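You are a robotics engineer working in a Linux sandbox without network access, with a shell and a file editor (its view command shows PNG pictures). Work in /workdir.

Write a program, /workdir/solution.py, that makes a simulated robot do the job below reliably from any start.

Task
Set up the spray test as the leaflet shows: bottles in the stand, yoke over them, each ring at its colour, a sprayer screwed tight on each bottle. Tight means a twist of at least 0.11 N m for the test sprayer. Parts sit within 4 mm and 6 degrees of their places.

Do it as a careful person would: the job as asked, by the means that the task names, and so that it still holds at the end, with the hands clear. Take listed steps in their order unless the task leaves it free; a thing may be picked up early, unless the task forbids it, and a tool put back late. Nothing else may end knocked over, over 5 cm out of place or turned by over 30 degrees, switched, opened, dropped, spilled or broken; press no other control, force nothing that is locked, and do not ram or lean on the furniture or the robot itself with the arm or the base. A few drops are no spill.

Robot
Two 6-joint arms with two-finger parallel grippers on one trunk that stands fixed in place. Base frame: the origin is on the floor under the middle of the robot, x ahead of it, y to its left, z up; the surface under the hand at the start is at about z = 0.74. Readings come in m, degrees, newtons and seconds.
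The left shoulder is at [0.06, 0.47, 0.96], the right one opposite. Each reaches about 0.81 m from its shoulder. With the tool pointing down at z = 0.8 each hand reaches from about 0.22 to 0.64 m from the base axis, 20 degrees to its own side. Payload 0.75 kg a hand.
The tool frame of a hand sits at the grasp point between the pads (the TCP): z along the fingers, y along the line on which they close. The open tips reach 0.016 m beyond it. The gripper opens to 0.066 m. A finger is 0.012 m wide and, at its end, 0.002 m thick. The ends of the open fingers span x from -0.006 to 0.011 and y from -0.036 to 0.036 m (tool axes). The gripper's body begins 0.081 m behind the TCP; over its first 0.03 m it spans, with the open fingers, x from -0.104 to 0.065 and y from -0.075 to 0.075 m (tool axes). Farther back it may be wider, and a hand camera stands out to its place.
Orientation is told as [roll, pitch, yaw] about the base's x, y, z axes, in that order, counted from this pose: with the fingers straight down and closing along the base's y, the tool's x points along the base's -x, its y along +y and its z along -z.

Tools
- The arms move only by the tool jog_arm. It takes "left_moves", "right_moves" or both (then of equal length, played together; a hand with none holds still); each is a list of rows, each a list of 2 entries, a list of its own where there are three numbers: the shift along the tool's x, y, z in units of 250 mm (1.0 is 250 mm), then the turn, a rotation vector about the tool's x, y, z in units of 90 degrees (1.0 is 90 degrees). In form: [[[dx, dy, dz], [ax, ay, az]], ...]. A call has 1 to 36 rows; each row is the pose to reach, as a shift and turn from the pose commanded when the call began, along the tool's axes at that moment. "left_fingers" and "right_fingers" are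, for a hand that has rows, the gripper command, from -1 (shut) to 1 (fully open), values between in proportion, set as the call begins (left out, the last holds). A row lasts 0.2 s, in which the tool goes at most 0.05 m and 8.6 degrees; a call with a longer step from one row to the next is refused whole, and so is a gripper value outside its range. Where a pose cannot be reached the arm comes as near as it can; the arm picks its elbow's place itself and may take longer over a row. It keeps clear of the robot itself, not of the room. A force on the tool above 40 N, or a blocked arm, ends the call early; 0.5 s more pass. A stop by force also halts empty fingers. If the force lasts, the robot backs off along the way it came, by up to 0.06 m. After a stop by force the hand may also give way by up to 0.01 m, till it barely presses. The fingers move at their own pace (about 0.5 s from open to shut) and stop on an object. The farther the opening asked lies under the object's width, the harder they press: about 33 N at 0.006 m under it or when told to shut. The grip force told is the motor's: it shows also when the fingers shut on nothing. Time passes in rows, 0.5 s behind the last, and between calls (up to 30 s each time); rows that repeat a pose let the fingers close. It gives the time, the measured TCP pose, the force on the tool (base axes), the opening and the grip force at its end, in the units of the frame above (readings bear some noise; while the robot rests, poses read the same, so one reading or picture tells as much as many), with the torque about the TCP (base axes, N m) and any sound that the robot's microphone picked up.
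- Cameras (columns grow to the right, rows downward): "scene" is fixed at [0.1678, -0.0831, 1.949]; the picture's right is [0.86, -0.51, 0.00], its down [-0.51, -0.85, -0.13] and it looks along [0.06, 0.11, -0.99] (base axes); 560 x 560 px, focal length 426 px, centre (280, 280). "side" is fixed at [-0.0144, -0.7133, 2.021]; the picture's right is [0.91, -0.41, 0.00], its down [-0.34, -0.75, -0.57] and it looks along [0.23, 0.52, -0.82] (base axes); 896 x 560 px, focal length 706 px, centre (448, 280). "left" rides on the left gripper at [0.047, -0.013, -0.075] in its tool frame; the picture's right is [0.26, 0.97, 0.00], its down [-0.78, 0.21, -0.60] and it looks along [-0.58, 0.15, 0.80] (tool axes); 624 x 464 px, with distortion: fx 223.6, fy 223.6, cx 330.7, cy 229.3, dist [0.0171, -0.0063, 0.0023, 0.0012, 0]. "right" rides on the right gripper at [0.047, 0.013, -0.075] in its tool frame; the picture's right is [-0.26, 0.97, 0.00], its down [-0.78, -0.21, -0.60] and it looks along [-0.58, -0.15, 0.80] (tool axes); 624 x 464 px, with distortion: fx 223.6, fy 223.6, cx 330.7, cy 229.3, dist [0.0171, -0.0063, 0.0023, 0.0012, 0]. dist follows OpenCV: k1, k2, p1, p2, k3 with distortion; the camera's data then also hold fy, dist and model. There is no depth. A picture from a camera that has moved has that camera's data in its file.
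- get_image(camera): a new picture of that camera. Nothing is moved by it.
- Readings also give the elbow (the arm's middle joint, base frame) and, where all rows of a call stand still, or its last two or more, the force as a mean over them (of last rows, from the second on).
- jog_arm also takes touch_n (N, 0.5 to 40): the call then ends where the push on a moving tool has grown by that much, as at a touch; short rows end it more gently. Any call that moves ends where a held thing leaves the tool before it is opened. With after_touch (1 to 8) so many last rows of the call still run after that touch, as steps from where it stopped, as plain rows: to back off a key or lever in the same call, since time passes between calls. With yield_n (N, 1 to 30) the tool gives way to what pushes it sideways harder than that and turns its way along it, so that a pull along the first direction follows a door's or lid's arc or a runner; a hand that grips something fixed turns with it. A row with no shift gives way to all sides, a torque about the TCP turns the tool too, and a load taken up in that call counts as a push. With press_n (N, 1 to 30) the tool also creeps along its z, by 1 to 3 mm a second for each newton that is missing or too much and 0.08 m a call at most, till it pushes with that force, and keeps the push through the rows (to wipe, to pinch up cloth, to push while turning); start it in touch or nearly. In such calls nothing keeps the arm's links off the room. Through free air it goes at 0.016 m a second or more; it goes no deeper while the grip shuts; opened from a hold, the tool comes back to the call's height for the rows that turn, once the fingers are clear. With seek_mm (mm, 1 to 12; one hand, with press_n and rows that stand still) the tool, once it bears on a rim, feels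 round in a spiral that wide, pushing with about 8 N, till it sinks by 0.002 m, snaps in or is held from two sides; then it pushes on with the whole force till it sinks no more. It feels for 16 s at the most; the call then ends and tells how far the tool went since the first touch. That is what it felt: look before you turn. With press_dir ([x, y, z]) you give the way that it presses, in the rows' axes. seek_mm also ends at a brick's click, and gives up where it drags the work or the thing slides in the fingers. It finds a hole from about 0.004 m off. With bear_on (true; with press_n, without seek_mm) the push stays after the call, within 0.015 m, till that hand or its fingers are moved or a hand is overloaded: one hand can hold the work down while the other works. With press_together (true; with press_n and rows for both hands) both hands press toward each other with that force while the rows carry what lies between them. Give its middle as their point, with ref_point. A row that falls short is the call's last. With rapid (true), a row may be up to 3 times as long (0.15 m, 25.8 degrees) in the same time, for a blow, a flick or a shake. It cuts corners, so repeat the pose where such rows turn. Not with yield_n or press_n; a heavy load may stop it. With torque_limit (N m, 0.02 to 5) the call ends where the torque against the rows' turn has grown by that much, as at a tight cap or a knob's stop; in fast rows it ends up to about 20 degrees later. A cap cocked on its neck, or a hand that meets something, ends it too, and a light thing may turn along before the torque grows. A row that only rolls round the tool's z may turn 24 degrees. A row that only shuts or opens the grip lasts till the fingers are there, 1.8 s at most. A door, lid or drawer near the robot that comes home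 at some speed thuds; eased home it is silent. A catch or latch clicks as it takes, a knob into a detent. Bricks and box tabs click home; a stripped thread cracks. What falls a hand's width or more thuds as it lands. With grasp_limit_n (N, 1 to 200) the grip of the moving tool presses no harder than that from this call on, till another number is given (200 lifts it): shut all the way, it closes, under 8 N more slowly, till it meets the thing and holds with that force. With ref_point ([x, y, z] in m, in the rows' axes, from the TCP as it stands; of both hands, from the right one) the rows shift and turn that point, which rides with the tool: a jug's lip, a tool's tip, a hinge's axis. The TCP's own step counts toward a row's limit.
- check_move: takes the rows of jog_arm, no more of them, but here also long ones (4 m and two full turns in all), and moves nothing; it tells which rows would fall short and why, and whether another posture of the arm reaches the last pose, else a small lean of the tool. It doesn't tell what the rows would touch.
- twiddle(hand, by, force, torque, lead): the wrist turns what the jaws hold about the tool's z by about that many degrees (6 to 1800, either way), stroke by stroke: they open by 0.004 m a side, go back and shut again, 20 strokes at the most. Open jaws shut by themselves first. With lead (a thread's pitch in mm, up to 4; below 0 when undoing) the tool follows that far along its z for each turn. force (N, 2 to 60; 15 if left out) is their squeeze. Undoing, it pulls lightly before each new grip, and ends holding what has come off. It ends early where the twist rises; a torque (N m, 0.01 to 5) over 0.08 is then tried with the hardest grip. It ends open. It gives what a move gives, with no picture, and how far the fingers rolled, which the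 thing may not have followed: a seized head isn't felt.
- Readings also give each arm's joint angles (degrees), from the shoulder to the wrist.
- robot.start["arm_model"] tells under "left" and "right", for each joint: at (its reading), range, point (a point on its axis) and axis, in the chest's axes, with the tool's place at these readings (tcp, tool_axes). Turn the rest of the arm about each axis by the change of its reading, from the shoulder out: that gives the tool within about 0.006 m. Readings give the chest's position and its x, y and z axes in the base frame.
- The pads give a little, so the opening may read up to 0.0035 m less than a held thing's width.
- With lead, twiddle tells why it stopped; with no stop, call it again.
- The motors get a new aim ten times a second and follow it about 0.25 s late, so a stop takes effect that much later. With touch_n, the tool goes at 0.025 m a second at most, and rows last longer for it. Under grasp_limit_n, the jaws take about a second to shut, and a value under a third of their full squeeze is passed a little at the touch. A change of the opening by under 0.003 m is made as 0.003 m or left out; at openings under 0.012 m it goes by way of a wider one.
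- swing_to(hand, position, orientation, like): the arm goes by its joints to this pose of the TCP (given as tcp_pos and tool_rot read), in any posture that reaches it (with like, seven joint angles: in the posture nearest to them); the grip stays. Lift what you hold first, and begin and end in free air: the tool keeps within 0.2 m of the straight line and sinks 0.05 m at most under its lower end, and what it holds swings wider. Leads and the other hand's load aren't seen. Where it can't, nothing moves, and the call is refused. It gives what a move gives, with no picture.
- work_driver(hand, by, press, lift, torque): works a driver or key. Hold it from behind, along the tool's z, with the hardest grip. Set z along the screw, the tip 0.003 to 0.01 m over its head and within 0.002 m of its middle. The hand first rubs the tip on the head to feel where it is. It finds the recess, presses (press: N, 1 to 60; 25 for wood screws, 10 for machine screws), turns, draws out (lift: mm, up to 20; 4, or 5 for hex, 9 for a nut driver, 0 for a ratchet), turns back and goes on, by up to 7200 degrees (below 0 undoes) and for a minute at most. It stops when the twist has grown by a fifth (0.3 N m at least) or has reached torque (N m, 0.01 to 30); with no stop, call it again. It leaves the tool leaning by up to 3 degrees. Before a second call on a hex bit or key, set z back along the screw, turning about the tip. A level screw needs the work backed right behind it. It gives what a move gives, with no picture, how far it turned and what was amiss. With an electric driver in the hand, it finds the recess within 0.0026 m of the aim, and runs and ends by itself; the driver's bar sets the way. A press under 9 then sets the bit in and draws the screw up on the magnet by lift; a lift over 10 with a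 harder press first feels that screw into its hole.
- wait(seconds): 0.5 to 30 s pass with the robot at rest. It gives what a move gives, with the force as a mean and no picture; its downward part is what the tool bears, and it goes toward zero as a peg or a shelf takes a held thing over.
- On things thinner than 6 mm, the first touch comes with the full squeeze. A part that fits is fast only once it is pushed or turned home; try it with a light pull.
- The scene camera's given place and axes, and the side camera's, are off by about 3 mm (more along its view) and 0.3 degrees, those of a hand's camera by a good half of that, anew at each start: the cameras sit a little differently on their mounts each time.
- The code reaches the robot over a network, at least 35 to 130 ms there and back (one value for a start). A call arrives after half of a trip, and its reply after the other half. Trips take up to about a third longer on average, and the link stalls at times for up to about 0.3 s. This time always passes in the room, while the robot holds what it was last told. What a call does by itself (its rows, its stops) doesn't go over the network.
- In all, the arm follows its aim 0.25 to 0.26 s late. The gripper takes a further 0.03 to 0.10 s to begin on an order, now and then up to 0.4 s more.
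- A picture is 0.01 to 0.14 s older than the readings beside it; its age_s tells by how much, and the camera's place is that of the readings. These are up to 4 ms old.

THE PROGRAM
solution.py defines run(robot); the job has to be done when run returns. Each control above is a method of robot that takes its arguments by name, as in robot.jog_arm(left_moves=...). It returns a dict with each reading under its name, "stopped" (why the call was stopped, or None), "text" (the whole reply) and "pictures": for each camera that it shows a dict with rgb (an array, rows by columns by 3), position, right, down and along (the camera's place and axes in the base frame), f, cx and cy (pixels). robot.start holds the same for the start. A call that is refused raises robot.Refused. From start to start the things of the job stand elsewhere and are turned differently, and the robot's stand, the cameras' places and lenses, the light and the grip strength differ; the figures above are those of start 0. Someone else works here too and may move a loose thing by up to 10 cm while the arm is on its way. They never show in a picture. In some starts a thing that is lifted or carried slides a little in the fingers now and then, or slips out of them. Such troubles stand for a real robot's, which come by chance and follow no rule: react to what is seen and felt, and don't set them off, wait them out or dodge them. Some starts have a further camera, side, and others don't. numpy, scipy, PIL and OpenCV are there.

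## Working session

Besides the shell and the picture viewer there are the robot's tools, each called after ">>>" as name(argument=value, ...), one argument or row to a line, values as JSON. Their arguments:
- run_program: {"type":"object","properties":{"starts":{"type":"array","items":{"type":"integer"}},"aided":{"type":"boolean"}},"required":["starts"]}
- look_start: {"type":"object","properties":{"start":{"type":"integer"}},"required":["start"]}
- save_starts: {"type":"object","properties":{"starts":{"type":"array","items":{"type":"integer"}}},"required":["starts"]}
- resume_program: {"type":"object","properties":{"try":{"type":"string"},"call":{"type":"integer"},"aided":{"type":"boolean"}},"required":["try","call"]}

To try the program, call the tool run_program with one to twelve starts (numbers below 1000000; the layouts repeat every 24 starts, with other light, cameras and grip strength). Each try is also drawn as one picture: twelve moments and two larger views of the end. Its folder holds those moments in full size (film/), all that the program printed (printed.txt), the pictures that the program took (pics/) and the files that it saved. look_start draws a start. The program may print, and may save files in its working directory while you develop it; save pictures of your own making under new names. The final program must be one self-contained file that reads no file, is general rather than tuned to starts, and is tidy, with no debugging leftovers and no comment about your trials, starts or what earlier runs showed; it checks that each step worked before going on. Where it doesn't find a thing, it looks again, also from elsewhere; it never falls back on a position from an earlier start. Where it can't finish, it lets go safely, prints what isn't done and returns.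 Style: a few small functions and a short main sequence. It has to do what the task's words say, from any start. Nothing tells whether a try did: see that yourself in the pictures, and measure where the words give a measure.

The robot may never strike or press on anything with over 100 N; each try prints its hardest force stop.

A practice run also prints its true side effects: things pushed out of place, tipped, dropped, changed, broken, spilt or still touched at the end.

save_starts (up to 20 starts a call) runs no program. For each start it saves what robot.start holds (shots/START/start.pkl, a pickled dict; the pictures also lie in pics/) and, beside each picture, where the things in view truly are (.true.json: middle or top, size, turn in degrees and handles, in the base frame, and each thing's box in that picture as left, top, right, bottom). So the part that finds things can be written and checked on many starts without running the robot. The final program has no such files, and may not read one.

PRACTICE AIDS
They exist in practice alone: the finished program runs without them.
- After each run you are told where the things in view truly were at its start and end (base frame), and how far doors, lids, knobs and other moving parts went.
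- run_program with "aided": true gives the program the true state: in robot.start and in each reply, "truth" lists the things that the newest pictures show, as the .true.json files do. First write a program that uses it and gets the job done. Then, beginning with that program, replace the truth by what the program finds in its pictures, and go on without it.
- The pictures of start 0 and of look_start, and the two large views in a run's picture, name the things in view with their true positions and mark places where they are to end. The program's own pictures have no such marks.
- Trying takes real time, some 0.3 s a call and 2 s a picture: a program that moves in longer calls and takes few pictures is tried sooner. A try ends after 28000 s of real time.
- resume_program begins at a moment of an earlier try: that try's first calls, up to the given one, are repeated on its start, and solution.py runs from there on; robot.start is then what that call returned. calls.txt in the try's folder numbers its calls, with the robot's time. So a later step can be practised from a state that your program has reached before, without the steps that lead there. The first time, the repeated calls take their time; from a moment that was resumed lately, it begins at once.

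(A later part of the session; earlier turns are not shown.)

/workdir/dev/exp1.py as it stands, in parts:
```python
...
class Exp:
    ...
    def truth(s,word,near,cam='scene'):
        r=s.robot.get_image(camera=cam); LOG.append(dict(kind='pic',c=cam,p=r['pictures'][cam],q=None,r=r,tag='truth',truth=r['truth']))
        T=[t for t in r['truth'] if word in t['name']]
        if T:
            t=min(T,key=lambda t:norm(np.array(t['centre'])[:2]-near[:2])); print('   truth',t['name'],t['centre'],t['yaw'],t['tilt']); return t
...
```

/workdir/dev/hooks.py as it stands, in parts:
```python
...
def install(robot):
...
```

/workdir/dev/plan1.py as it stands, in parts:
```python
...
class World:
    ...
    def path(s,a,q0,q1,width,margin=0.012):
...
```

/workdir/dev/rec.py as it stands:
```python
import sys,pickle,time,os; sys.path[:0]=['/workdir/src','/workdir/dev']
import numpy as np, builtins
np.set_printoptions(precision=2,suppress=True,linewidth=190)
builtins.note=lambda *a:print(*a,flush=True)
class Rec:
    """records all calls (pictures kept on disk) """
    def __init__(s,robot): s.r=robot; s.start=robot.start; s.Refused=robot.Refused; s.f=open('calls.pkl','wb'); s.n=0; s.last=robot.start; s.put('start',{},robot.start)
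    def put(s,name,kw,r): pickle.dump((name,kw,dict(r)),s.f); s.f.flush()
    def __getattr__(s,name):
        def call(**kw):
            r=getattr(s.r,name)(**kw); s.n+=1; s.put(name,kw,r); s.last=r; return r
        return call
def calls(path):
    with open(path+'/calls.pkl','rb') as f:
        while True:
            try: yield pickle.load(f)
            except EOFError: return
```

View /workdir/runs/037_start218/film.png

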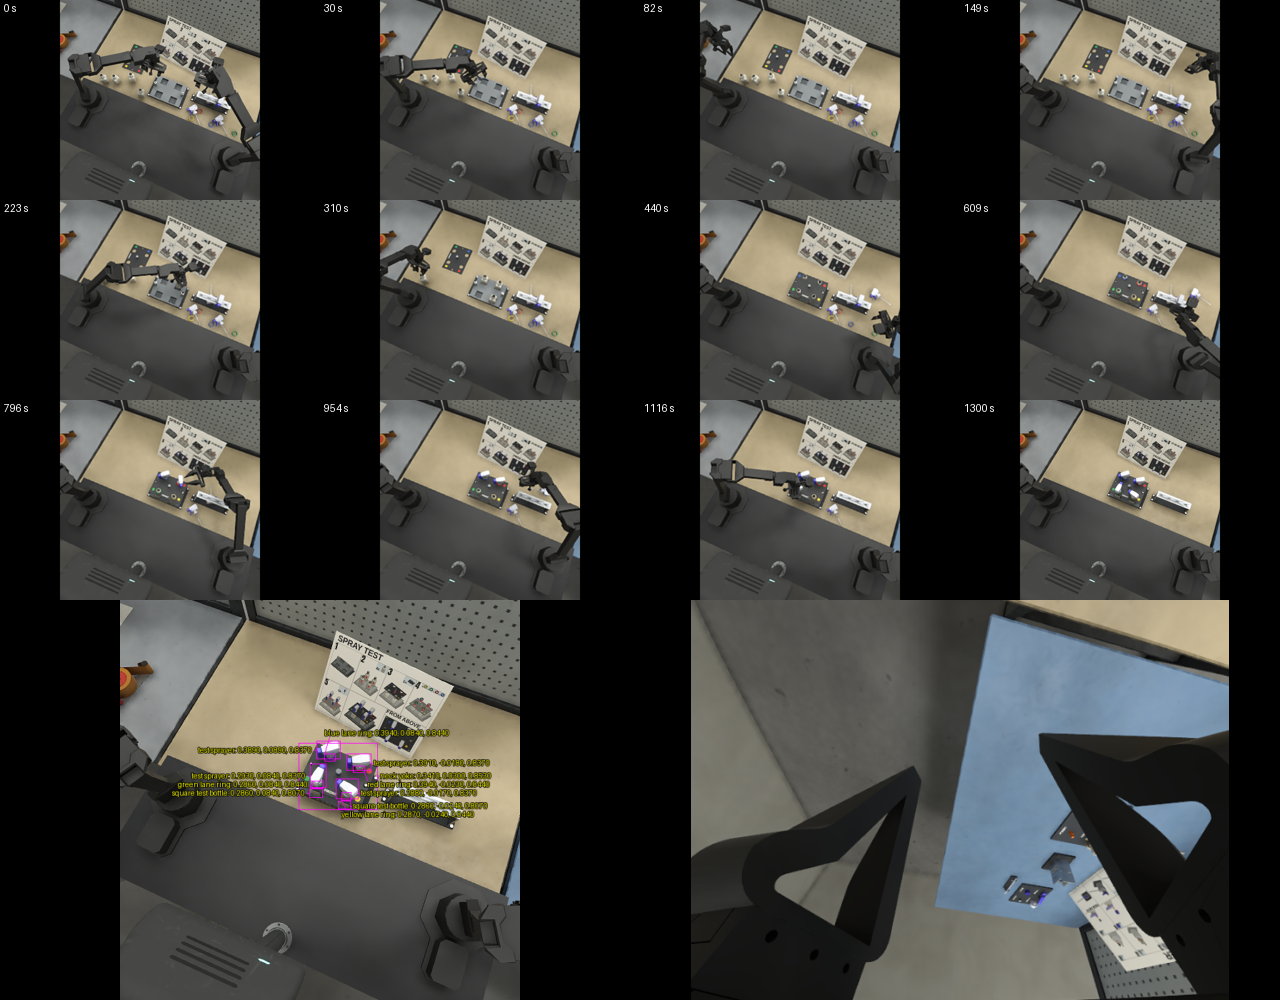

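View /workdir/runs/037_start215/film.png

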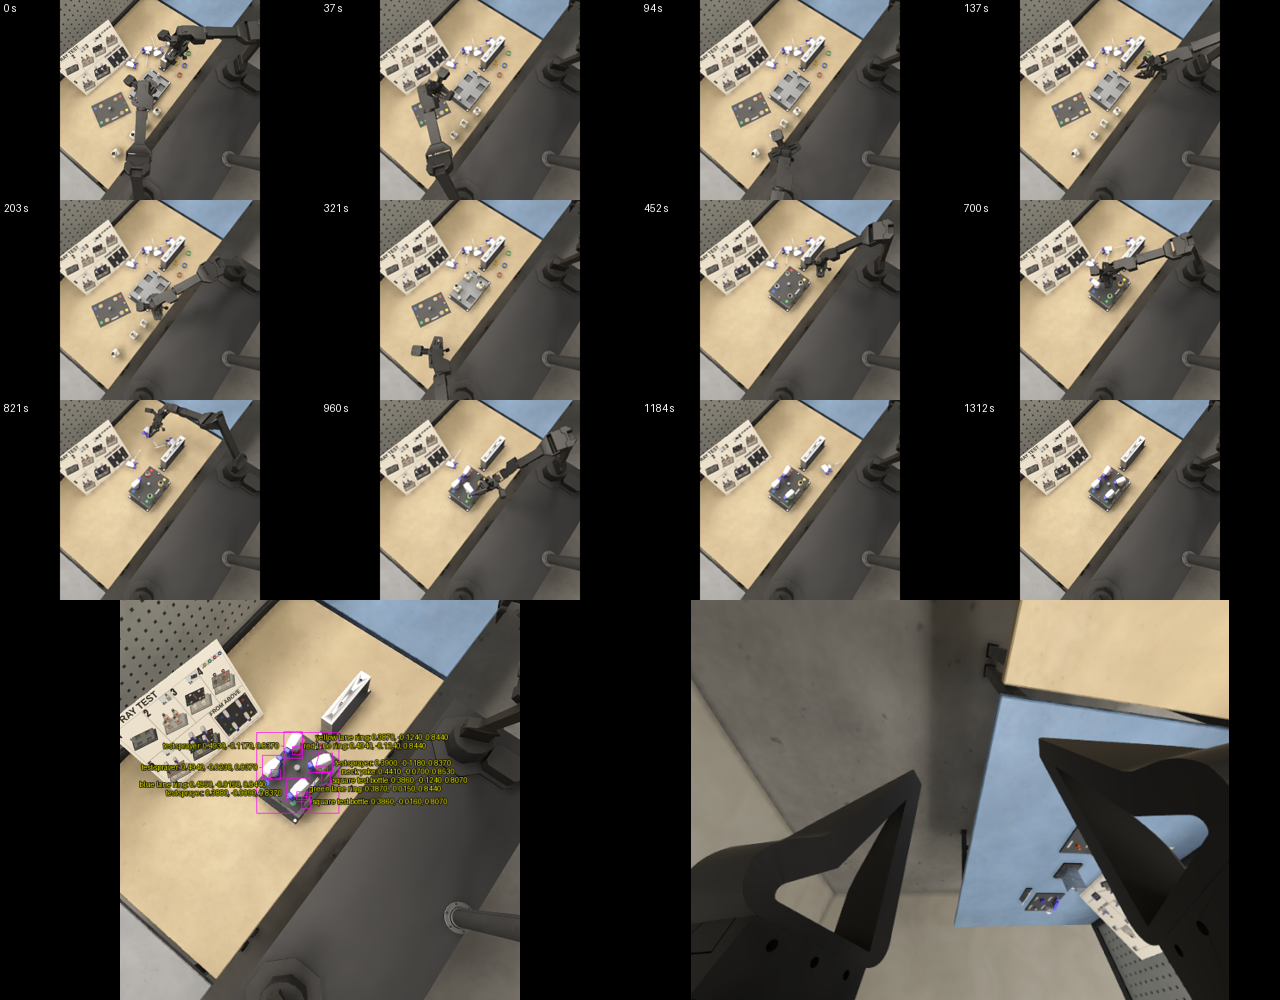

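View /workdir/start0/pics/000_side.png

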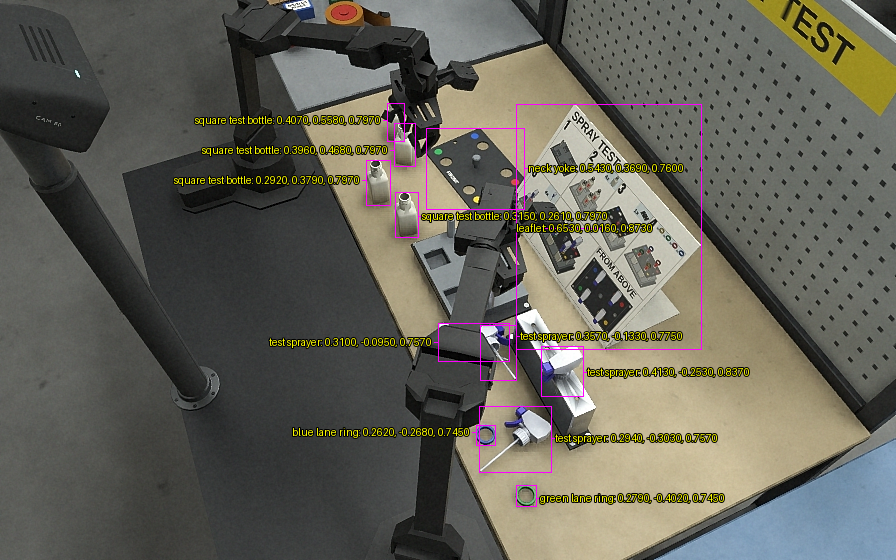

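```bash
cd /workdir; grep -n 'pictures\|get_image\|\.fixed\|fixed' solution.py | head -40; sed -n 1540,1600p solution.py; tail -90 solution.py
```

```text
3:The parts are found by fitting their shapes to the pictures. Each arm learns its own errors by looking at the stand.
269:# ---------------------------------------------------------------- pictures
448:# ---------------------------------------------------------------- fitting shapes to pictures
624:        self.mount = inv(self.nominal(self.q)) @ camera_pose(robot.start['pictures'][side])
838:    """The robot, the things as last seen, and the pictures taken since anything was moved."""
843:        self.fixed = {name: camera_pose(p) for name, p in robot.start['pictures'].items() if name not in ('left', 'right')}
872:        """A new view from a fixed camera, given by its name, or from an arm's."""
874:        picture = self.robot.get_image(camera=name)['pictures'][name]
877:        view = View(picture, self.fixed[name] if name == camera else camera.camera(camera.q), self.tints.get(name))
909:        """Parks both arms and takes a picture with each fixed camera."""
911:        return [self.picture(name) for name in self.fixed]
969:    """Finds the stand and the leaflet with the fixed cameras. The stand then counts as exactly known."""
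974:    for name, view in zip(cell.fixed, views):
977:        view.pose = cell.fixed[name] = cell.stand.pose @ inv(seen.pose) @ view.pose
1051:    """Takes a picture of each of these points, each from as far as may be from where the pictures so far were taken."""
1679:    """Ever wider shifts to all sides, beginning along the camera's line of sight, where its pictures tell least."""
        if not arm.parked():
            rise(cell, arm)
        if arm.width < OPEN - 0.004:
            arm.grip(OPEN)
    cell.cover(TABLE + 0.12)
    try:
        for everywhere in (False, True, True, True):
            if missing(cell):
                search_round(cell, everywhere)
    finally:
        cell.unseen = []
    for part in missing(cell):
        part.last = None
    if missing(cell):
        raise Setback('not to be seen: ' + ', '.join(part.name for part in missing(cell)))


def survey(cell):
    """Finds the fixtures, learns the arms' errors and finds the parts."""
    cell.cover(0.925)
    find_fixtures(cell)
    cell.cover(0.925)
    for arm in cell.arms:
        calibrate(cell, arm)
        sweep(cell, arm, table_spots(cell, arm, (0.22, 0.48)))
    cell.overview()
    readjust(cell)
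    find_rack(cell)
    cell.parts = list_parts()
    discover_all(cell)
    readjust(cell)
    for part in cell.parts:
        if part.pose is not None:
            refine(cell, part, best_views(cell.views, part.middle(), 7))
    cell.unseen = []
    if missing(cell):
        find_missing(cell)


def locate(cell, part, view, doubt, slack=0.004):
    """Fits a part to a near view; forgets its place where it is not to be seen within slack of there."""
    fit = likeliest(part.shape, part.pose, view, cell.things([part]), doubt, pose(part.middle()))
    moved = carry(fit.pose, part.shape.middle) - part.middle()
    if fit.share < 0.48 or norm(moved) > slack:
        part.forget()
        cell.views = [view]
        raise Setback(f'the {part.name} is not where it should be')
    part.pose = fit.pose


def drift(cell, view, target):
    """By how much the things around a target seem shifted in a view: what the arm is still off in that posture.
    A ring that should lie right at the target has to be seen there."""
    prior = np.eye(3) / 0.0015 ** 2
    normal, pull = prior.copy(), np.zeros(3)
    for thing in cell.things([view.camera.load]):
        distances = norm(thing.middle()[:2] - [target[:2, 3], cell.stand.pose[:2, 3]], axis=1)
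        if thing is not cell.stand and distances.max() > 0.085:
            continue
        seen = Thing('', thing.shape, thing.pose)
        fit = Fit(seen, [view], cell.things([thing]), spread(1.5, 0.001), reaches=(4, 3, 2, 1.5))
            found += nearest_first([other for other in others if other is not part], part.points(), 0.045)
        found += nearest_first(others, path, 0.1)
    return found


def best_move(cell, parts, place, snug=False):
    """The cheapest move that takes one of these parts to the place, or to a spot on the way there."""
    planners = [Planner(cell, part, snug=snug) for part in parts]
    move = cheapest(planner.direct(place) for planner in planners)
    return move if move.cost <= FAIR else cheapest([move, *(planner.relay(place) for planner in planners)])


def next_move(cell, shape, place):
    """The move that takes a part of this shape toward the place, or else one that makes room for that; and which of the two it is."""
    parts = [part for part in loose_parts(cell) if part.shape is shape]
    move = best_move(cell, parts, place)
    queue = list(dict.fromkeys(in_the_way(cell, shape, place, move)))
    for other in queue:
        planner = Planner(cell, other)
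        aside = Move() if planner.covered or other.shunts > 3 else planner.relay(goal_of(cell, other))
        if aside.cost < np.inf:
            return aside, False
        queue += [part for part in nearest_first(loose_parts(cell), other.points(), 0.03) if part not in [*queue, move.part]]
    if move.cost == np.inf:
        move = best_move(cell, parts, place, True)
    if move.cost == np.inf:
        parts[0].forget()
        raise Setback(f'no hand can take the {parts[0].name}')
    return move, True


def work(cell, shape, lane):
    """Does one move toward a step of the job."""
    part = seated(cell, shape, lane)
    at_hand = part or any(other.shape is shape for other in loose_parts(cell))
    if not at_hand or any(other.last is not None for other in missing(cell)):
        return find_missing(cell)
    if part:
        return tighten(cell, part)
    move, due = next_move(cell, shape, seat(cell, shape, lane))
    goal = goal_of(cell, move.part)
    cell.mishaps = np.r_[cell.mishaps, [move.part.pose @ move.grasp]]
    try:
        fetch(cell, move)
    except Setback:
        if not still_holds(cell, move.arm):
            raise
    deliver(cell, move.arm, goal, due)
    cell.mishaps = np.r_[cell.mishaps, move.place.poses @ move.grasp]


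def free_hands(cell):
    """After a setback: sets down whatever is between the fingers right where it is, lets go of it and lifts the hands."""
    for arm in cell.arms:
        if still_holds(cell, arm):
            with suppress(Setback):
                arm.feel([arm.tool(), *passable(cell, arm, shift(z=-np.arange(0, 0.3, 0.003)) @ arm.tool())][-1])
            arm.load.forget()
            arm.load, cell.views = None, []
        if arm.width < 0.04:
            arm.grip(arm.width + 0.014)
        if not arm.parked():
            rise(cell, arm)


def report(cell):
    names = {BOTTLE: 'bottle in the {} lane', YOKE: 'yoke over the bottles', SPRAYER: 'sprayer screwed tight in the {} lane'}
    left = [names.get(shape, '{} ring at its colour').format(lane) for shape, lane in (open_steps(cell) if cell.parts else STEPS)]
    print('Not done: ' + '; '.join(left) if left else 'The spray test is set up.')


def run(robot):
    cell, setbacks = Cell(robot), 0
    troubles = (Setback, robot.Refused, ValueError)
    for _ in range(MOST_MOVES):
        if setbacks == MOST_SETBACKS or (cell.parts and not open_steps(cell)):
            break
        try:
            if not cell.parts:
                survey(cell)
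            else:
                work(cell, *open_steps(cell)[0])
        except troubles as trouble:
            print('Setback:', trouble)
            setbacks += 1
            with suppress(*troubles):
                free_hands(cell)
    with suppress(*troubles):
        cell.park()
    report(cell)
```

```bash
cd /workdir; cat dev/stub.py; cat dev/hooks.py | head -120
```

```text
import sys; sys.path[:0]=['/workdir/src','/workdir/dev']
import hooks, j_main
def run(robot):
    j_main.run(hooks.install(robot))
"""development hooks: note / show / judge, and a recording robot"""
import sys,builtins,time,pickle,os; sys.path[:0]=['/workdir/src','/workdir/dev']
import numpy as np
from rec import Rec
import viz
from viz import overlay,label
from PIL import Image
from a_core import *
T0,LIMIT=time.time(),2700
class Watch(Rec):
    def __init__(s,robot): s.truth={}; s.clock=0; super().__init__(robot)
    def put(s,name,kw,r):
        super().put(name,kw,r); s.clock=r.get('clock',s.clock)
        if time.time()-T0>LIMIT: raise SystemError('real time is up')
        if name!='get_image' and name!='start':
            for l in r['text'].split('\n'):
                if l.startswith('heard'): note('   !! call',s.n,l[:200])
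            if r['stopped']: note('   !! call',s.n,'stopped',r['stopped'])
        if r.get('truth'):
            s.truth=r['truth']
            if name=='get_image': note('      TRUE',[(t['centre'],(t['yaw']+450)%360-180,t['tilt']) for t in s.truth if 'sprayer' in t['name'] and .83<t['centre'][2]<.86 and t['tilt']<30])
def install(robot):
    import shutil; shutil.copytree('/workdir/src','src',dirs_exist_ok=True,ignore=shutil.ignore_patterns('__pycache__'))
    log=open('log.txt','w'); os.makedirs('shown',exist_ok=True); n=[0]; holder=[]
    def note(*a):
        w=holder[0] if holder else None
        print('[%4d %4.0f]'%((w.n,w.clock) if w else (0,0)),*a,file=log,flush=True)
    def show(tag,view,things,others):
        n[0]+=1; im=label(overlay(view,things,[o for o in others if o.pose is not None],crop=1,zoom=1),'%d %s call %d'%(n[0],tag,holder[0].n))
        Image.fromarray(im).save('shown/%03d.jpg'%n[0],quality=90)
    def judge(cell,final=False):
        pickle.dump(dict(errors=[a.errors for a in cell.arms],fixed=cell.fixed,tints=cell.tints,fixtures=[f.pose for f in cell.fixtures],bias=[a.bias for a in cell.arms],
            parts=[(p.name,p.pose,p.last,p.turned,p.tight) for p in cell.parts]),open('state_%04d.pkl'%holder[0].n,'wb'))
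        if final: note('cpu',time.process_time())
    builtins.note,builtins.show,builtins.judge=note,show,judge
    holder.append(Watch(robot)); return holder[0]
```

```bash
cd /workdir; cat dev/rec.py; sed -n 836,1030p solution.py
```

```text
import sys,pickle,time,os; sys.path[:0]=['/workdir/src','/workdir/dev']
import numpy as np, builtins
np.set_printoptions(precision=2,suppress=True,linewidth=190)
builtins.note=lambda *a:print(*a,flush=True)
class Rec:
    """records all calls (pictures kept on disk) """
    def __init__(s,robot): s.r=robot; s.start=robot.start; s.Refused=robot.Refused; s.f=open('calls.pkl','wb'); s.n=0; s.last=robot.start; s.put('start',{},robot.start)
    def put(s,name,kw,r): pickle.dump((name,kw,dict(r)),s.f); s.f.flush()
    def __getattr__(s,name):
        def call(**kw):
            r=getattr(s.r,name)(**kw); s.n+=1; s.put(name,kw,r); s.last=r; return r
        return call
def calls(path):
    with open(path+'/calls.pkl','rb') as f:
        while True:
            try: yield pickle.load(f)
            except EOFError: return

class Cell:
    """The robot, the things as last seen, and the pictures taken since anything was moved."""

    def __init__(self, robot):
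        self.robot = robot
        self.arms = [Arm(robot, 'left'), Arm(robot, 'right')]
        self.fixed = {name: camera_pose(p) for name, p in robot.start['pictures'].items() if name not in ('left', 'right')}
        self.tints, self.views, self.fixtures, self.parts = {}, [], [], []
        self.stand = self.leaflet = None
        self.unseen, self.mishaps = [], np.zeros((0, 4, 4))

    def cover(self, height):
        """Keeps the arms above this height while there may be things that are not known, and higher where the leaflet may be."""
        x, y = grid(np.arange(0.18, 0.9, 0.015), np.arange(-0.7, 0.7, 0.015))
        self.unseen = [np.c_[x, y, np.where((x < 0.56) | (self.leaflet in self.fixtures), height, 1.01)]]

    def things(self, but=()):
        return [thing for thing in self.fixtures + self.parts if thing not in but and thing.pose is not None]

    def over_table(self, points, margin):
        x, y, _ = np.moveaxis(points - self.stand.pose[:3, 3], -1, 0)
        return (x > margin - 0.19) & (x < 0.48 - margin) & (np.abs(y) < 0.6 - margin)

    def wariness(self, tools):
        """A cost for each tool pose that is near those in which something went wrong."""
        near = np.abs(tools[:, None] - self.mishaps)[..., :3, :] < [0.3, 0.3, 0.3, 0.012]
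        return 2.0 * near.all((2, 3)).sum(1)

    def room(self, arm, but=(), alone=False, coming=()):
        """The room around an arm, but for some things and with those to come; alone, the other arm counts as parked."""
        other = self.arms[arm is self.arms[0]]
        clouds = [thing.points() for thing in [*self.things([arm.load, *but]), *coming]]
        return Room(arm, clouds + self.unseen, other.body(PARKED if alone else other.q, OPEN))

    def picture(self, camera):
        """A new view from a fixed camera, given by its name, or from an arm's."""
        name = getattr(camera, 'side', camera)
        picture = self.robot.get_image(camera=name)['pictures'][name]
        if name != camera:
            camera.track(camera_pose(picture) @ inv(camera.mount))
        view = View(picture, self.fixed[name] if name == camera else camera.camera(camera.q), self.tints.get(name))
        view.camera, view.q, view.postures = camera, getattr(camera, 'q', None), [(arm.q, arm.width) for arm in self.arms]
        self.views = self.views[-35:] + [self.screen(view)]
        return view

    def screen(self, view):
        """Tells a view where the robot stood in it."""
        bodies = [arm.body(*state) for arm, state in zip(self.arms, view.postures)]
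        view.screens, view.depths = [Thing('platform', PLATFORM, pose()), *bodies[0], *bodies[1]], {}
        return view

    def go(self, arm, q):
        """Takes an arm to these joint angles by a clear way; the other one makes room first."""
        other = self.arms[arm is self.arms[0]]
        if np.isnan(q).any():
            raise Setback(f'the {arm.side} arm cannot reach there')
        if not other.parked() and q is not PARKED:
            self.go(other, PARKED)
        if not arm.sure:
            arm.anchor()
        path = self.room(arm).route(q, carried_balls(arm))
        if path is None:
            raise Setback(f'no clear way for the {arm.side} arm')
        for stop in path:
            arm.follow([stop], 0.028 if arm.load else 0.042)

    def park(self):
        for arm in self.arms:
            if not arm.parked():
                self.go(arm, PARKED)

    def overview(self):
        """Parks both arms and takes a picture with each fixed camera."""
        self.park()
        return [self.picture(name) for name in self.fixed]


def thinned(shape):
    return shape.points[np.unique(np.floor(shape.points / 0.012) @ [1, 1e3, 1e6], return_index=True)[1]]


def carried_balls(arm):
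    balls = gripper_balls(arm.width)
    if arm.load is None:
        return balls
    points = thinned(arm.load.shape)
    return np.r_[balls, np.c_[carry(inv(arm.grasp), points), np.full(len(points), 0.004)]]


def viewpoints(cell, arm, target, near, far, steep=(35, 88), n=1500):
    """Joint angles at which the arm's camera sees the target from between near and far, and the camera's places."""
    azimuth, roll = rng.uniform(-np.pi, np.pi, (2, n))
    cameras = (pose(target) @ turn(2, azimuth) @ turn(1, np.pi / 2 + rad(rng.uniform(*steep, n)))
               @ shift(z=-rng.uniform(near, far, n)) @ turn(2, roll) @ SIGHT)
    q = arm.solve(cameras @ inv(arm.mount))
    keep = np.flatnonzero(~np.isnan(q[:, 0]) & (np.abs(q[:, 3]) < 2) & (q[:, 4] < 1.9) & (q[:, 2] > 0.6))[:250]
    keep = keep[cell.room(arm).clearance(q[keep], gripper_balls(OPEN)) > 0.025] if len(keep) else keep
    return q[keep], cameras[keep, :3, 3]


def tour(cell, arm, stops):
    """Takes a picture at each of these joint angles, the nearest first."""
    views, stops = [], list(stops)
    while stops:
        try:
            cell.go(arm, stops.pop(np.argmin(travel(np.array(stops), arm.goal))))
            views.append(cell.picture(arm))
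        except Setback:
            pass
    return views


def best_views(views, point, count):
    """The views that see a point nearest and from the most different directions."""
    views = [view for view in views if view.inside(view.pixels(view.local(point)), 20) and not view.hidden(point[None], [])[0]]
    sights, chosen = np.array([view.pose[:3, 3] - point for view in views]).reshape(-1, 3), []
    merit = np.array([view.f for view in views]) / norm(sights, axis=1).clip(0.25)
    for _ in range(min(count, len(views))):
        chosen.append(merit.argmax())
        merit *= norm(unit(sights) - unit(sights[chosen[-1]]), axis=1).clip(0, 0.6) + 1e-3
        merit[chosen] = -1
    return [views[k] for k in chosen]


def find_upright(shape, views, known, middle, x, y, yaw):
    """Finds a large thing that stands on the table within x, y (m) and yaw (degrees) of the middle pose."""
    x, y, yaw = grid(np.arange(-x, x, 0.01), np.arange(-y, y, 0.01), rad(np.arange(-yaw, yaw + 1, 4)))
    search = OutlineSearch(shape, views, known, middle)
    return search.best(search.climb(middle @ shift(x, y) @ turn(2, yaw), spread((5, 5, 0), (0, 0, 2))), STANDING)


def find_fixtures(cell):
    """Finds the stand and the leaflet with the fixed cameras. The stand then counts as exactly known."""
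    views = cell.overview()
    cell.stand = find_upright(STAND, views, [], shift(0.43, 0, TABLE), 0.2, 0.3, 12)
    if cell.stand.share < 0.35:
        raise Setback('the stand is not to be seen')
    for name, view in zip(cell.fixed, views):
        seen = Thing('stand', STAND, cell.stand.pose)
        Fit(seen, [view], [], spread((10, 10, 2), (0.1, 0.1, 0.5)), reaches=(6, 5, 4, 3, 2, 1.5, 1, 1))
        view.pose = cell.fixed[name] = cell.stand.pose @ inv(seen.pose) @ view.pose
        cell.tints[name] = view.table
    cell.fixtures = [cell.stand]
    cell.leaflet = find_upright(LEAFLET, views, cell.fixtures, cell.stand.pose @ shift(0.29), 0.12, 0.25, 28)
    if cell.leaflet.share > 0.35:
        cell.fixtures.append(cell.leaflet)


def find_rack(cell):
    """Finds the rack, to either side of the stand, in the nearest views."""
    for middle in cell.stand.pose @ shift(y=np.array([-0.3, 0.3])):
        views = best_views(cell.views, middle[:3, 3] + 0.06 * Z, 7)
        rack = find_upright(RACK, views, cell.fixtures, middle, 0.1, 0.1, 12)
        if rack.share > 0.36:
            return cell.fixtures.append(rack)
    raise Setback('the rack is not to be seen')


def stand_sighting(cell, view, rough):
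    """The stand's pose in the camera's frame and a square root of what that view tells of it."""
    seen, others = Thing('stand', STAND, cell.stand.pose), cell.things([cell.stand])
    if rough:
        turns = np.c_[np.zeros((600, 3)), rng.normal(0, rad(3), (600, 3))]
        poses = nudge(view.pose, turns) @ inv(view.pose) @ seen.pose
        search = OutlineSearch(STAND, [view], [], seen.pose)
        seen = search.best(search.climb(poses, spread(3, 1), 2), spread(12, 3))
    fit = Fit(seen, [view], others, spread(8, 2) if rough else spread(3, 0.6), reaches=(4, 3, 2, 1.5, 1, 1) if rough else (1.5, 1, 1))
    values, vectors = np.linalg.eigh(fit.information)
    return inv(view.pose) @ seen.pose, (vectors * np.sqrt(values.clip(0))).T * (fit.share > 0.45), fit.share


def adjust(cell, arm, views, rough):
    """Sets the arm's errors so that all its views show the stand in one place. Gives the number of views that agree."""
    sightings, roots, shares = (np.array(a) for a in zip(*(stand_sighting(cell, view, rough) for view in views)))
    q = np.array([view.q for view in views])

    def misses(errors):
        return np.einsum('kij,kj->ki', roots, gap(cell.stand.pose, arm.camera(q, errors) @ sightings))

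    for scale in (300, 30, 10, 4, 3, 3):
        miss = misses(arm.errors)
        weights = 1 / np.sqrt(1 + (miss ** 2).sum(1, keepdims=True) / scale ** 2)
        J = np.array([((misses(arm.errors + step * 1e-3) - miss) * weights).ravel() * 1e3 for step in np.diag(ARM_DOUBT)])
        arm.errors = arm.errors - ARM_DOUBT * np.linalg.solve(J @ J.T + np.eye(18), J @ (miss * weights).ravel() + arm.errors / ARM_DOUBT)
    for view in views:
        cell.screen(view).pose = arm.camera(view.q)
    return np.sum((shares > 0.45) & (norm(misses(arm.errors), axis=1) < 5))


def readjust(cell):
    """Refines both arms' errors with all the present views."""
    for arm in 2 * cell.arms:
        adjust(cell, arm, [view for view in cell.views if view.camera is arm], False)
```

```bash
cd /workdir; python dev/build.py tmp/check.py >/dev/null; cmp tmp/check.py tmp/sol_037.py && echo "src == 037"
cat > dev/stub_noside.py <<'EOF'
import sys; sys.path[:0]=['/workdir/src','/workdir/dev']
import hooks, j_main
class NoSide:
    """The robot as it would be at a start without the side camera, and without the truth."""
    def __init__(s,robot):
        s.r=robot; s.Refused=robot.Refused
        s.start={k:v for k,v in robot.start.items() if k!='truth'}
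        s.start['pictures']={k:v for k,v in robot.start['pictures'].items() if k!='side'}
    def __getattr__(s,name): return getattr(s.r,name)
def run(robot):
    j_main.run(hooks.install(NoSide(robot)))
EOF
cp dev/stub_noside.py solution.py
```

```text
src == 037
```

>>> run_program(
  starts=[220,222,224,226,228,233,234,236],
  aided=true,
)

```text
start 220: the program ran to its end; ended at 1375 s after 648 calls; force stops 0; side effects: none; picture: runs/038_start220/film.png
truly, at the start (base frame, m): neck yoke middle [0.502, 0.366, 0.76], turned -90.0 degrees; square test bottle middle [0.394, 0.559, 0.797], turned -140.0 degrees; blue lane ring middle [0.345, -0.171, 0.745], turned -68.0 degrees; square test bottle middle [0.35, 0.46, 0.797], turned -59.0 degrees; red lane ring middle [0.293, -0.061, 0.745], turned -162.0 degrees; square test bottle middle [0.334, 0.34, 0.797], turned -114.0 degrees; green lane ring middle [0.35, -0.442, 0.745], turned -97.0 degrees; square test bottle middle [0.313, 0.257, 0.797], turned -68.0 degrees; yellow lane ring middle [0.283, -0.247, 0.745], turned -74.0 degrees; test sprayer middle [0.531, -0.068, 0.761], turned -85.0 degrees; test sprayer middle [0.292, -0.212, 0.769], turned -11.0 degrees; test sprayer middle [0.472, -0.256, 0.769], turned 33.0 degrees; test sprayer middle [0.361, -0.349, 0.757], turned 76.0 degrees; leaflet middle [0.758, 0.152, 0.873], turned -98.0 degrees
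truly, at the end (base frame, m): neck yoke middle [0.44, 0.079, 0.853], turned -90.0 degrees; square test bottle middle [0.386, 0.134, 0.807], turned 179.0 degrees; blue lane ring middle [0.494, 0.133, 0.844], turned 36.0 degrees; square test bottle middle [0.386, 0.026, 0.807], turned -91.0 degrees; red lane ring middle [0.493, 0.026, 0.844], turned -144.0 degrees; square test bottle middle [0.494, 0.026, 0.807], turned -92.0 degrees; green lane ring middle [0.386, 0.133, 0.844], turned -144.0 degrees; square test bottle middle [0.494, 0.134, 0.807], turned -91.0 degrees; yellow lane ring middle [0.385, 0.026, 0.844], turned 60.0 degrees; test sprayer middle [0.393, 0.136, 0.837], turned 111.0 degrees; test sprayer middle [0.49, 0.128, 0.837], turned -37.0 degrees; test sprayer middle [0.392, 0.023, 0.837], turned 63.0 degrees; test sprayer middle [0.496, 0.033, 0.837], turned 163.0 degrees
Setback: the yellow ring is not where it should be
Setback: the sprayer is not where it should be
The spray test is set up.

start 222: the program ran to its end; ended at 1171 s after 529 calls; force stops 0; side effects: none; picture: runs/038_start222/film.png
truly, at the start (base frame, m): neck yoke middle [0.42, 0.31, 0.76], turned -94.0 degrees; square test bottle middle [0.374, 0.501, 0.797], turned 23.0 degrees; blue lane ring middle [0.27, -0.374, 0.745], turned 18.0 degrees; square test bottle middle [0.266, 0.428, 0.797], turned 111.0 degrees; red lane ring middle [0.322, -0.241, 0.745], turned 177.0 degrees; square test bottle middle [0.283, 0.279, 0.797], turned -51.0 degrees; green lane ring middle [0.25, -0.472, 0.745], turned 81.0 degrees; square test bottle middle [0.278, 0.154, 0.797], turned -77.0 degrees; yellow lane ring middle [0.35, -0.368, 0.745],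 turned 12.0 degrees; test sprayer middle [0.413, -0.241, 0.837], turned -90.0 degrees; test sprayer middle [0.478, -0.282, 0.754], turned 9.0 degrees; test sprayer middle [0.516, -0.383, 0.754], turned 3.0 degrees; test sprayer middle [0.477, -0.499, 0.757], turned -168.0 degrees; leaflet middle [0.714, -0.039, 0.873], turned -97.0 degrees
truly, at the end (base frame, m): neck yoke middle [0.391, -0.019, 0.853], turned -90.0 degrees; square test bottle middle [0.336, -0.074, 0.807], turned -92.0 degrees; blue lane ring middle [0.444, 0.034, 0.844], turned 156.0 degrees; square test bottle middle [0.336, 0.034, 0.807], turned 88.0 degrees; red lane ring middle [0.444, -0.073, 0.844], turned -83.0 degrees; square test bottle middle [0.444, 0.034, 0.807], turned -92.0 degrees; green lane ring middle [0.336, 0.034, 0.844], turned 5.0 degrees; square test bottle middle [0.444, -0.074, 0.807], turned -89.0 degrees; yellow lane ring middle [0.336, -0.073, 0.844], turned 75.0 degrees; test sprayer middle [0.439, 0.038, 0.837], turned -129.0 degrees; test sprayer middle [0.335, -0.067, 0.837], turned -174.0 degrees; test sprayer middle [0.333, 0.04, 0.837], turned -153.0 degrees; test sprayer middle [0.443, -0.067, 0.837], turned -173.0 degrees
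The spray test is set up.

start 224: the program ran to its end; ended at 1481 s after 698 calls; force stops 0; side effects: none; picture: runs/038_start224/film.png
truly, at the start (base frame, m): neck yoke middle [0.456, 0.257, 0.76], turned -94.0 degrees; square test bottle middle [0.383, 0.462, 0.797], turned -67.0 degrees; blue lane ring middle [0.253, -0.374, 0.745], turned -22.0 degrees; square test bottle middle [0.262, 0.33, 0.797], turned -31.0 degrees; red lane ring middle [0.25, -0.082, 0.745], turned -49.0 degrees; square test bottle middle [0.312, 0.178, 0.797], turned -125.0 degrees; green lane ring middle [0.309, -0.459, 0.745], turned 74.0 degrees; square test bottle middle [0.26, 0.085, 0.797], turned -125.0 degrees; yellow lane ring middle [0.309, -0.205, 0.745], turned 126.0 degrees; test sprayer middle [0.437, -0.182, 0.756], turned 50.0 degrees; test sprayer middle [0.473, -0.285, 0.754], turned 15.0 degrees; test sprayer middle [0.534, -0.374, 0.755], turned -67.0 degrees; test sprayer middle [0.411, -0.469, 0.757], turned -9.0 degrees; leaflet middle [0.702, 0.008, 0.873], turned -80.0 degrees
truly, at the end (base frame, m): neck yoke middle [0.391, -0.02, 0.853], turned -90.0 degrees; square test bottle middle [0.336, -0.074, 0.807], turned -93.0 degrees; blue lane ring middle [0.444, 0.034, 0.844], turned -84.0 degrees; square test bottle middle [0.336, 0.034, 0.807], turned -92.0 degrees; red lane ring middle [0.445, -0.073, 0.844], turned -116.0 degrees; square test bottle middle [0.444, 0.034, 0.807], turned -92.0 degrees; green lane ring middle [0.336, 0.034, 0.844], turned -73.0 degrees; square test bottle middle [0.444, -0.074, 0.807], turned 177.0 degrees; yellow lane ring middle [0.337, -0.074, 0.844], turned 124.0 degrees; test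 sprayer middle [0.441, -0.067, 0.837], turned -159.0 degrees; test sprayer middle [0.335, -0.067, 0.837], turned -175.0 degrees; test sprayer middle [0.341, 0.029, 0.837], turned 48.0 degrees; test sprayer middle [0.441, 0.028, 0.837], turned -30.0 degrees
Setback: the sprayer is not where it should be
The spray test is set up.

start 226: the program ran to its end; ended at 1206 s after 563 calls; force stops 0; side effects: none; picture: runs/038_start226/film.png
truly, at the start (base frame, m): neck yoke middle [0.444, 0.425, 0.76], turned -81.0 degrees; square test bottle middle [0.298, 0.53, 0.797], turned -72.0 degrees; blue lane ring middle [0.26, -0.285, 0.745], turned -62.0 degrees; square test bottle middle [0.281, 0.442, 0.797], turned -64.0 degrees; red lane ring middle [0.31, -0.09, 0.745], turned -56.0 degrees; square test bottle middle [0.326, 0.254, 0.797], turned -89.0 degrees; green lane ring middle [0.343, -0.403, 0.745], turned -148.0 degrees; square test bottle middle [0.257, 0.246, 0.797], turned -158.0 degrees; yellow lane ring middle [0.304, -0.188, 0.745], turned -77.0 degrees; test sprayer middle [0.498, -0.166, 0.757], turned 65.0 degrees; test sprayer middle [0.413, -0.197, 0.837], turned -90.0 degrees; test sprayer middle [0.413, -0.253, 0.837], turned -90.0 degrees; test sprayer middle [0.494, -0.348, 0.757], turned -111.0 degrees; leaflet middle [0.669, 0.08, 0.873], turned -90.0 degrees
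truly, at the end (base frame, m): neck yoke middle [0.391, 0.08, 0.853], turned -90.0 degrees; square test bottle middle [0.336, 0.134, 0.807], turned 178.0 degrees; blue lane ring middle [0.444, 0.134, 0.844], turned -146.0 degrees; square test bottle middle [0.336, 0.026, 0.807], turned -93.0 degrees; red lane ring middle [0.445, 0.026, 0.844], turned -25.0 degrees; square test bottle middle [0.444, 0.026, 0.807], turned -2.0 degrees; green lane ring middle [0.336, 0.134, 0.844], turned 140.0 degrees; square test bottle middle [0.444, 0.134, 0.807], turned 177.0 degrees; yellow lane ring middle [0.337, 0.026, 0.844], turned -16.0 degrees; test sprayer middle [0.437, 0.132, 0.837], turned -71.0 degrees; test sprayer middle [0.439, 0.03, 0.837], turned -129.0 degrees; test sprayer middle [0.331, 0.139, 0.837], turned -130.0 degrees; test sprayer middle [0.336, 0.033, 0.837], turned 178.0 degrees
The spray test is set up.

start 228: the program ran to its end; ended at 1241 s after 588 calls; force stops 0; side effects: none; picture: runs/038_start228/film.png
truly, at the start (base frame, m): neck yoke middle [0.446, 0.262, 0.76], turned -80.0 degrees; square test bottle middle [0.267, 0.416, 0.797], turned -149.0 degrees; blue lane ring middle [0.255, -0.25, 0.745], turned -168.0 degrees; square test bottle middle [0.279, 0.342, 0.797], turned -112.0 degrees; red lane ring middle [0.276, -0.185, 0.745], turned -137.0 degrees; square test bottle middle [0.285, 0.223, 0.797], turned 163.0 degrees; green lane ring middle [0.281, -0.338, 0.745], turned 115.0 degrees; square test bottle middle [0.244, 0.143, 0.797], turned 165.0 degrees; yellow lane ring middle [0.32, -0.259, 0.745], turned 46.0 degrees; test sprayer middle [0.468, -0.135, 0.757], turned 9.0 degrees;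 test sprayer middle [0.53, -0.217, 0.757], turned -116.0 degrees; test sprayer middle [0.413, -0.353, 0.837], turned -90.0 degrees; test sprayer middle [0.506, -0.38, 0.757], turned 11.0 degrees; leaflet middle [0.669, -0.02, 0.873], turned -90.0 degrees
truly, at the end (base frame, m): neck yoke middle [0.391, -0.02, 0.853], turned -90.0 degrees; square test bottle middle [0.336, 0.034, 0.807], turned -179.0 degrees; blue lane ring middle [0.444, 0.034, 0.844], turned 65.0 degrees; square test bottle middle [0.336, -0.074, 0.807], turned 178.0 degrees; red lane ring middle [0.444, -0.074, 0.844], turned -140.0 degrees; square test bottle middle [0.444, 0.034, 0.807], turned 178.0 degrees; green lane ring middle [0.337, 0.033, 0.844], turned -145.0 degrees; square test bottle middle [0.444, -0.074, 0.807], turned 88.0 degrees; yellow lane ring middle [0.337, -0.074, 0.844], turned 64.0 degrees; test sprayer middle [0.339, -0.067, 0.837], turned 155.0 degrees; test sprayer middle [0.343, 0.031, 0.837], turned 64.0 degrees; test sprayer middle [0.438, 0.039, 0.837], turned -130.0 degrees; test sprayer middle [0.442, -0.067, 0.837], turned -168.0 degrees
Setback: the yoke is not where it should be
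Setback: the right arm was stopped: stopped in row 6 (right hand): the held thing left the tool; the commanded pose is now the measured one
The spray test is set up.

start 233: the program ran to its end; ended at 1556 s after 717 calls; force stops 0; side effects: none; picture: runs/038_start233/film.png
truly, at the start (base frame, m): neck yoke middle [0.48, 0.43, 0.76], turned -84.0 degrees; square test bottle middle [0.488, 0.61, 0.797], turned -48.0 degrees; blue lane ring middle [0.347, -0.196, 0.745], turned -177.0 degrees; square test bottle middle [0.338, 0.492, 0.797], turned 65.0 degrees; red lane ring middle [0.3, 0.017, 0.745], turned 23.0 degrees; square test bottle middle [0.328, 0.405, 0.797], turned -94.0 degrees; green lane ring middle [0.321, -0.314, 0.745], turned 152.0 degrees; square test bottle middle [0.312, 0.321, 0.797], turned -160.0 degrees; yellow lane ring middle [0.327, -0.122, 0.745], turned -75.0 degrees; test sprayer middle [0.459, -0.002, 0.812], turned 117.0 degrees; test sprayer middle [0.463, -0.147, 0.837], turned -90.0 degrees; test sprayer middle [0.341, -0.201, 0.769], turned -33.0 degrees; test sprayer middle [0.494, -0.239, 0.765], turned -32.0 degrees; leaflet middle [0.706, 0.189, 0.873], turned -84.0 degrees
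truly, at the end (base frame, m): neck yoke middle [0.441, 0.13, 0.853], turned -90.0 degrees; square test bottle middle [0.494, 0.076, 0.807], turned -2.0 degrees; blue lane ring middle [0.494, 0.184, 0.844], turned -115.0 degrees; square test bottle middle [0.386, 0.076, 0.807], turned -2.0 degrees; red lane ring middle [0.495, 0.076, 0.844], turned 21.0 degrees; square test bottle middle [0.386, 0.184, 0.807], turned -92.0 degrees; green lane ring middle [0.386, 0.184, 0.844], turned -145.0 degrees; square test bottle middle [0.494, 0.184, 0.807], turned 178.0 degrees; yellow lane ring middle [0.387, 0.076, 0.844], turned 53.0 degrees; test sprayer middle [0.492, 0.177, 0.837], turned -17.0 degrees; test sprayer middle [0.489, 0.08, 0.837], turned -129.0 degrees; test sprayer middle [0.385, 0.177, 0.837], turned -10.0 degrees; test sprayer middle [0.385, 0.083, 0.837], turned -174.0 degrees
Setback: the sprayer is not where it should be
Setback: the left arm was stopped: stopped in row 5 (left hand): the held thing left the tool; the commanded pose is now the measured one
The spray test is set up.

start 234: the program ran to its end; ended at 1528 s after 683 calls; force stops 0; side effects: none; picture: runs/038_start234/film.png
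truly, at the start (base frame, m): neck yoke middle [0.559, 0.356, 0.76], turned -113.0 degrees; square test bottle middle [0.378, 0.495, 0.797], turned -26.0 degrees; blue lane ring middle [0.355, -0.286, 0.745], turned -40.0 degrees; square test bottle middle [0.378, 0.349, 0.797], turned -159.0 degrees; red lane ring middle [0.348, -0.082, 0.745], turned -120.0 degrees; square test bottle middle [0.378, 0.271, 0.797], turned 141.0 degrees; green lane ring middle [0.435, -0.404, 0.745], turned -58.0 degrees; square test bottle middle [0.351, 0.17, 0.797], turned -157.0 degrees; yellow lane ring middle [0.42, -0.22, 0.745], turned -91.0 degrees; test sprayer middle [0.403, -0.079, 0.757], turned -21.0 degrees; test sprayer middle [0.416, -0.199, 0.774], turned -36.0 degrees; test sprayer middle [0.513, -0.253, 0.837], turned -90.0 degrees; test sprayer middle [0.453, -0.359, 0.755], turned 175.0 degrees
truly, at the end (base frame, m): neck yoke middle [0.491, 0.08, 0.853], turned -90.0 degrees; square test bottle middle [0.436, 0.134, 0.807], turned -92.0 degrees; blue lane ring middle [0.545, 0.134, 0.844], turned 109.0 degrees; square test bottle middle [0.544, 0.134, 0.807], turned 180.0 degrees; red lane ring middle [0.545, 0.026, 0.844], turned -174.0 degrees; square test bottle middle [0.436, 0.026, 0.807], turned 88.0 degrees; green lane ring middle [0.436, 0.134, 0.844], turned -145.0 degrees; square test bottle middle [0.544, 0.026, 0.807], turned 88.0 degrees; yellow lane ring middle [0.437, 0.026, 0.844], turned 42.0 degrees; test sprayer middle [0.443, 0.136, 0.837], turned 110.0 degrees; test sprayer middle [0.543, 0.127, 0.837], turned -8.0 degrees; test sprayer middle [0.539, 0.031, 0.837], turned -136.0 degrees; test sprayer middle [0.436, 0.033, 0.837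], turned 180.0 degrees
Setback: the sprayer is not where it should be
Setback: the green ring is not where it should be
Setback: the sprayer does not come tight
Setback: the sprayer is not where it should be
The spray test is set up.

start 236: the program ran to its end; ended at 1380 s after 636 calls; force stops 0; side effects: none; picture: runs/038_start236/film.png
truly, at the start (base frame, m): neck yoke middle [0.544, 0.307, 0.76], turned -95.0 degrees; square test bottle middle [0.381, 0.439, 0.797], turned 129.0 degrees; blue lane ring middle [0.365, -0.224, 0.745], turned 104.0 degrees; square test bottle middle [0.373, 0.343, 0.797], turned -54.0 degrees; red lane ring middle [0.452, -0.202, 0.745], turned -5.0 degrees; square test bottle middle [0.406, 0.267, 0.797], turned -92.0 degrees; green lane ring middle [0.364, -0.52, 0.745], turned -133.0 degrees; square test bottle middle [0.408, 0.196, 0.797], turned 21.0 degrees; yellow lane ring middle [0.416, -0.305, 0.745], turned 116.0 degrees; test sprayer middle [0.603, -0.249, 0.757], turned 88.0 degrees; test sprayer middle [0.513, -0.297, 0.837], turned -90.0 degrees; test sprayer middle [0.513, -0.353, 0.837], turned -90.0 degrees; test sprayer middle [0.578, -0.411, 0.757], turned -73.0 degrees
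truly, at the end (base frame, m): neck yoke middle [0.49, -0.02, 0.853], turned -90.0 degrees; square test bottle middle [0.436, 0.034, 0.807], turned 177.0 degrees; blue lane ring middle [0.543, 0.034, 0.844], turned -159.0 degrees; square test bottle middle [0.436, -0.074, 0.807], turned 90.0 degrees; red lane ring middle [0.544, -0.073, 0.844], turned 11.0 degrees; square test bottle middle [0.544, 0.033, 0.807], turned 89.0 degrees; green lane ring middle [0.436, 0.034, 0.844], turned 35.0 degrees; yellow lane ring middle [0.436, -0.074, 0.844], turned 112.0 degrees; test sprayer middle [0.544, 0.026, 0.837], turned 7.0 degrees; test sprayer middle [0.43, 0.038, 0.837], turned -130.0 degrees; test sprayer middle [0.539, -0.068, 0.837], turned -139.0 degrees; test sprayer middle [0.436, -0.067, 0.837], turned -180.0 degrees
The spray test is set up.
```

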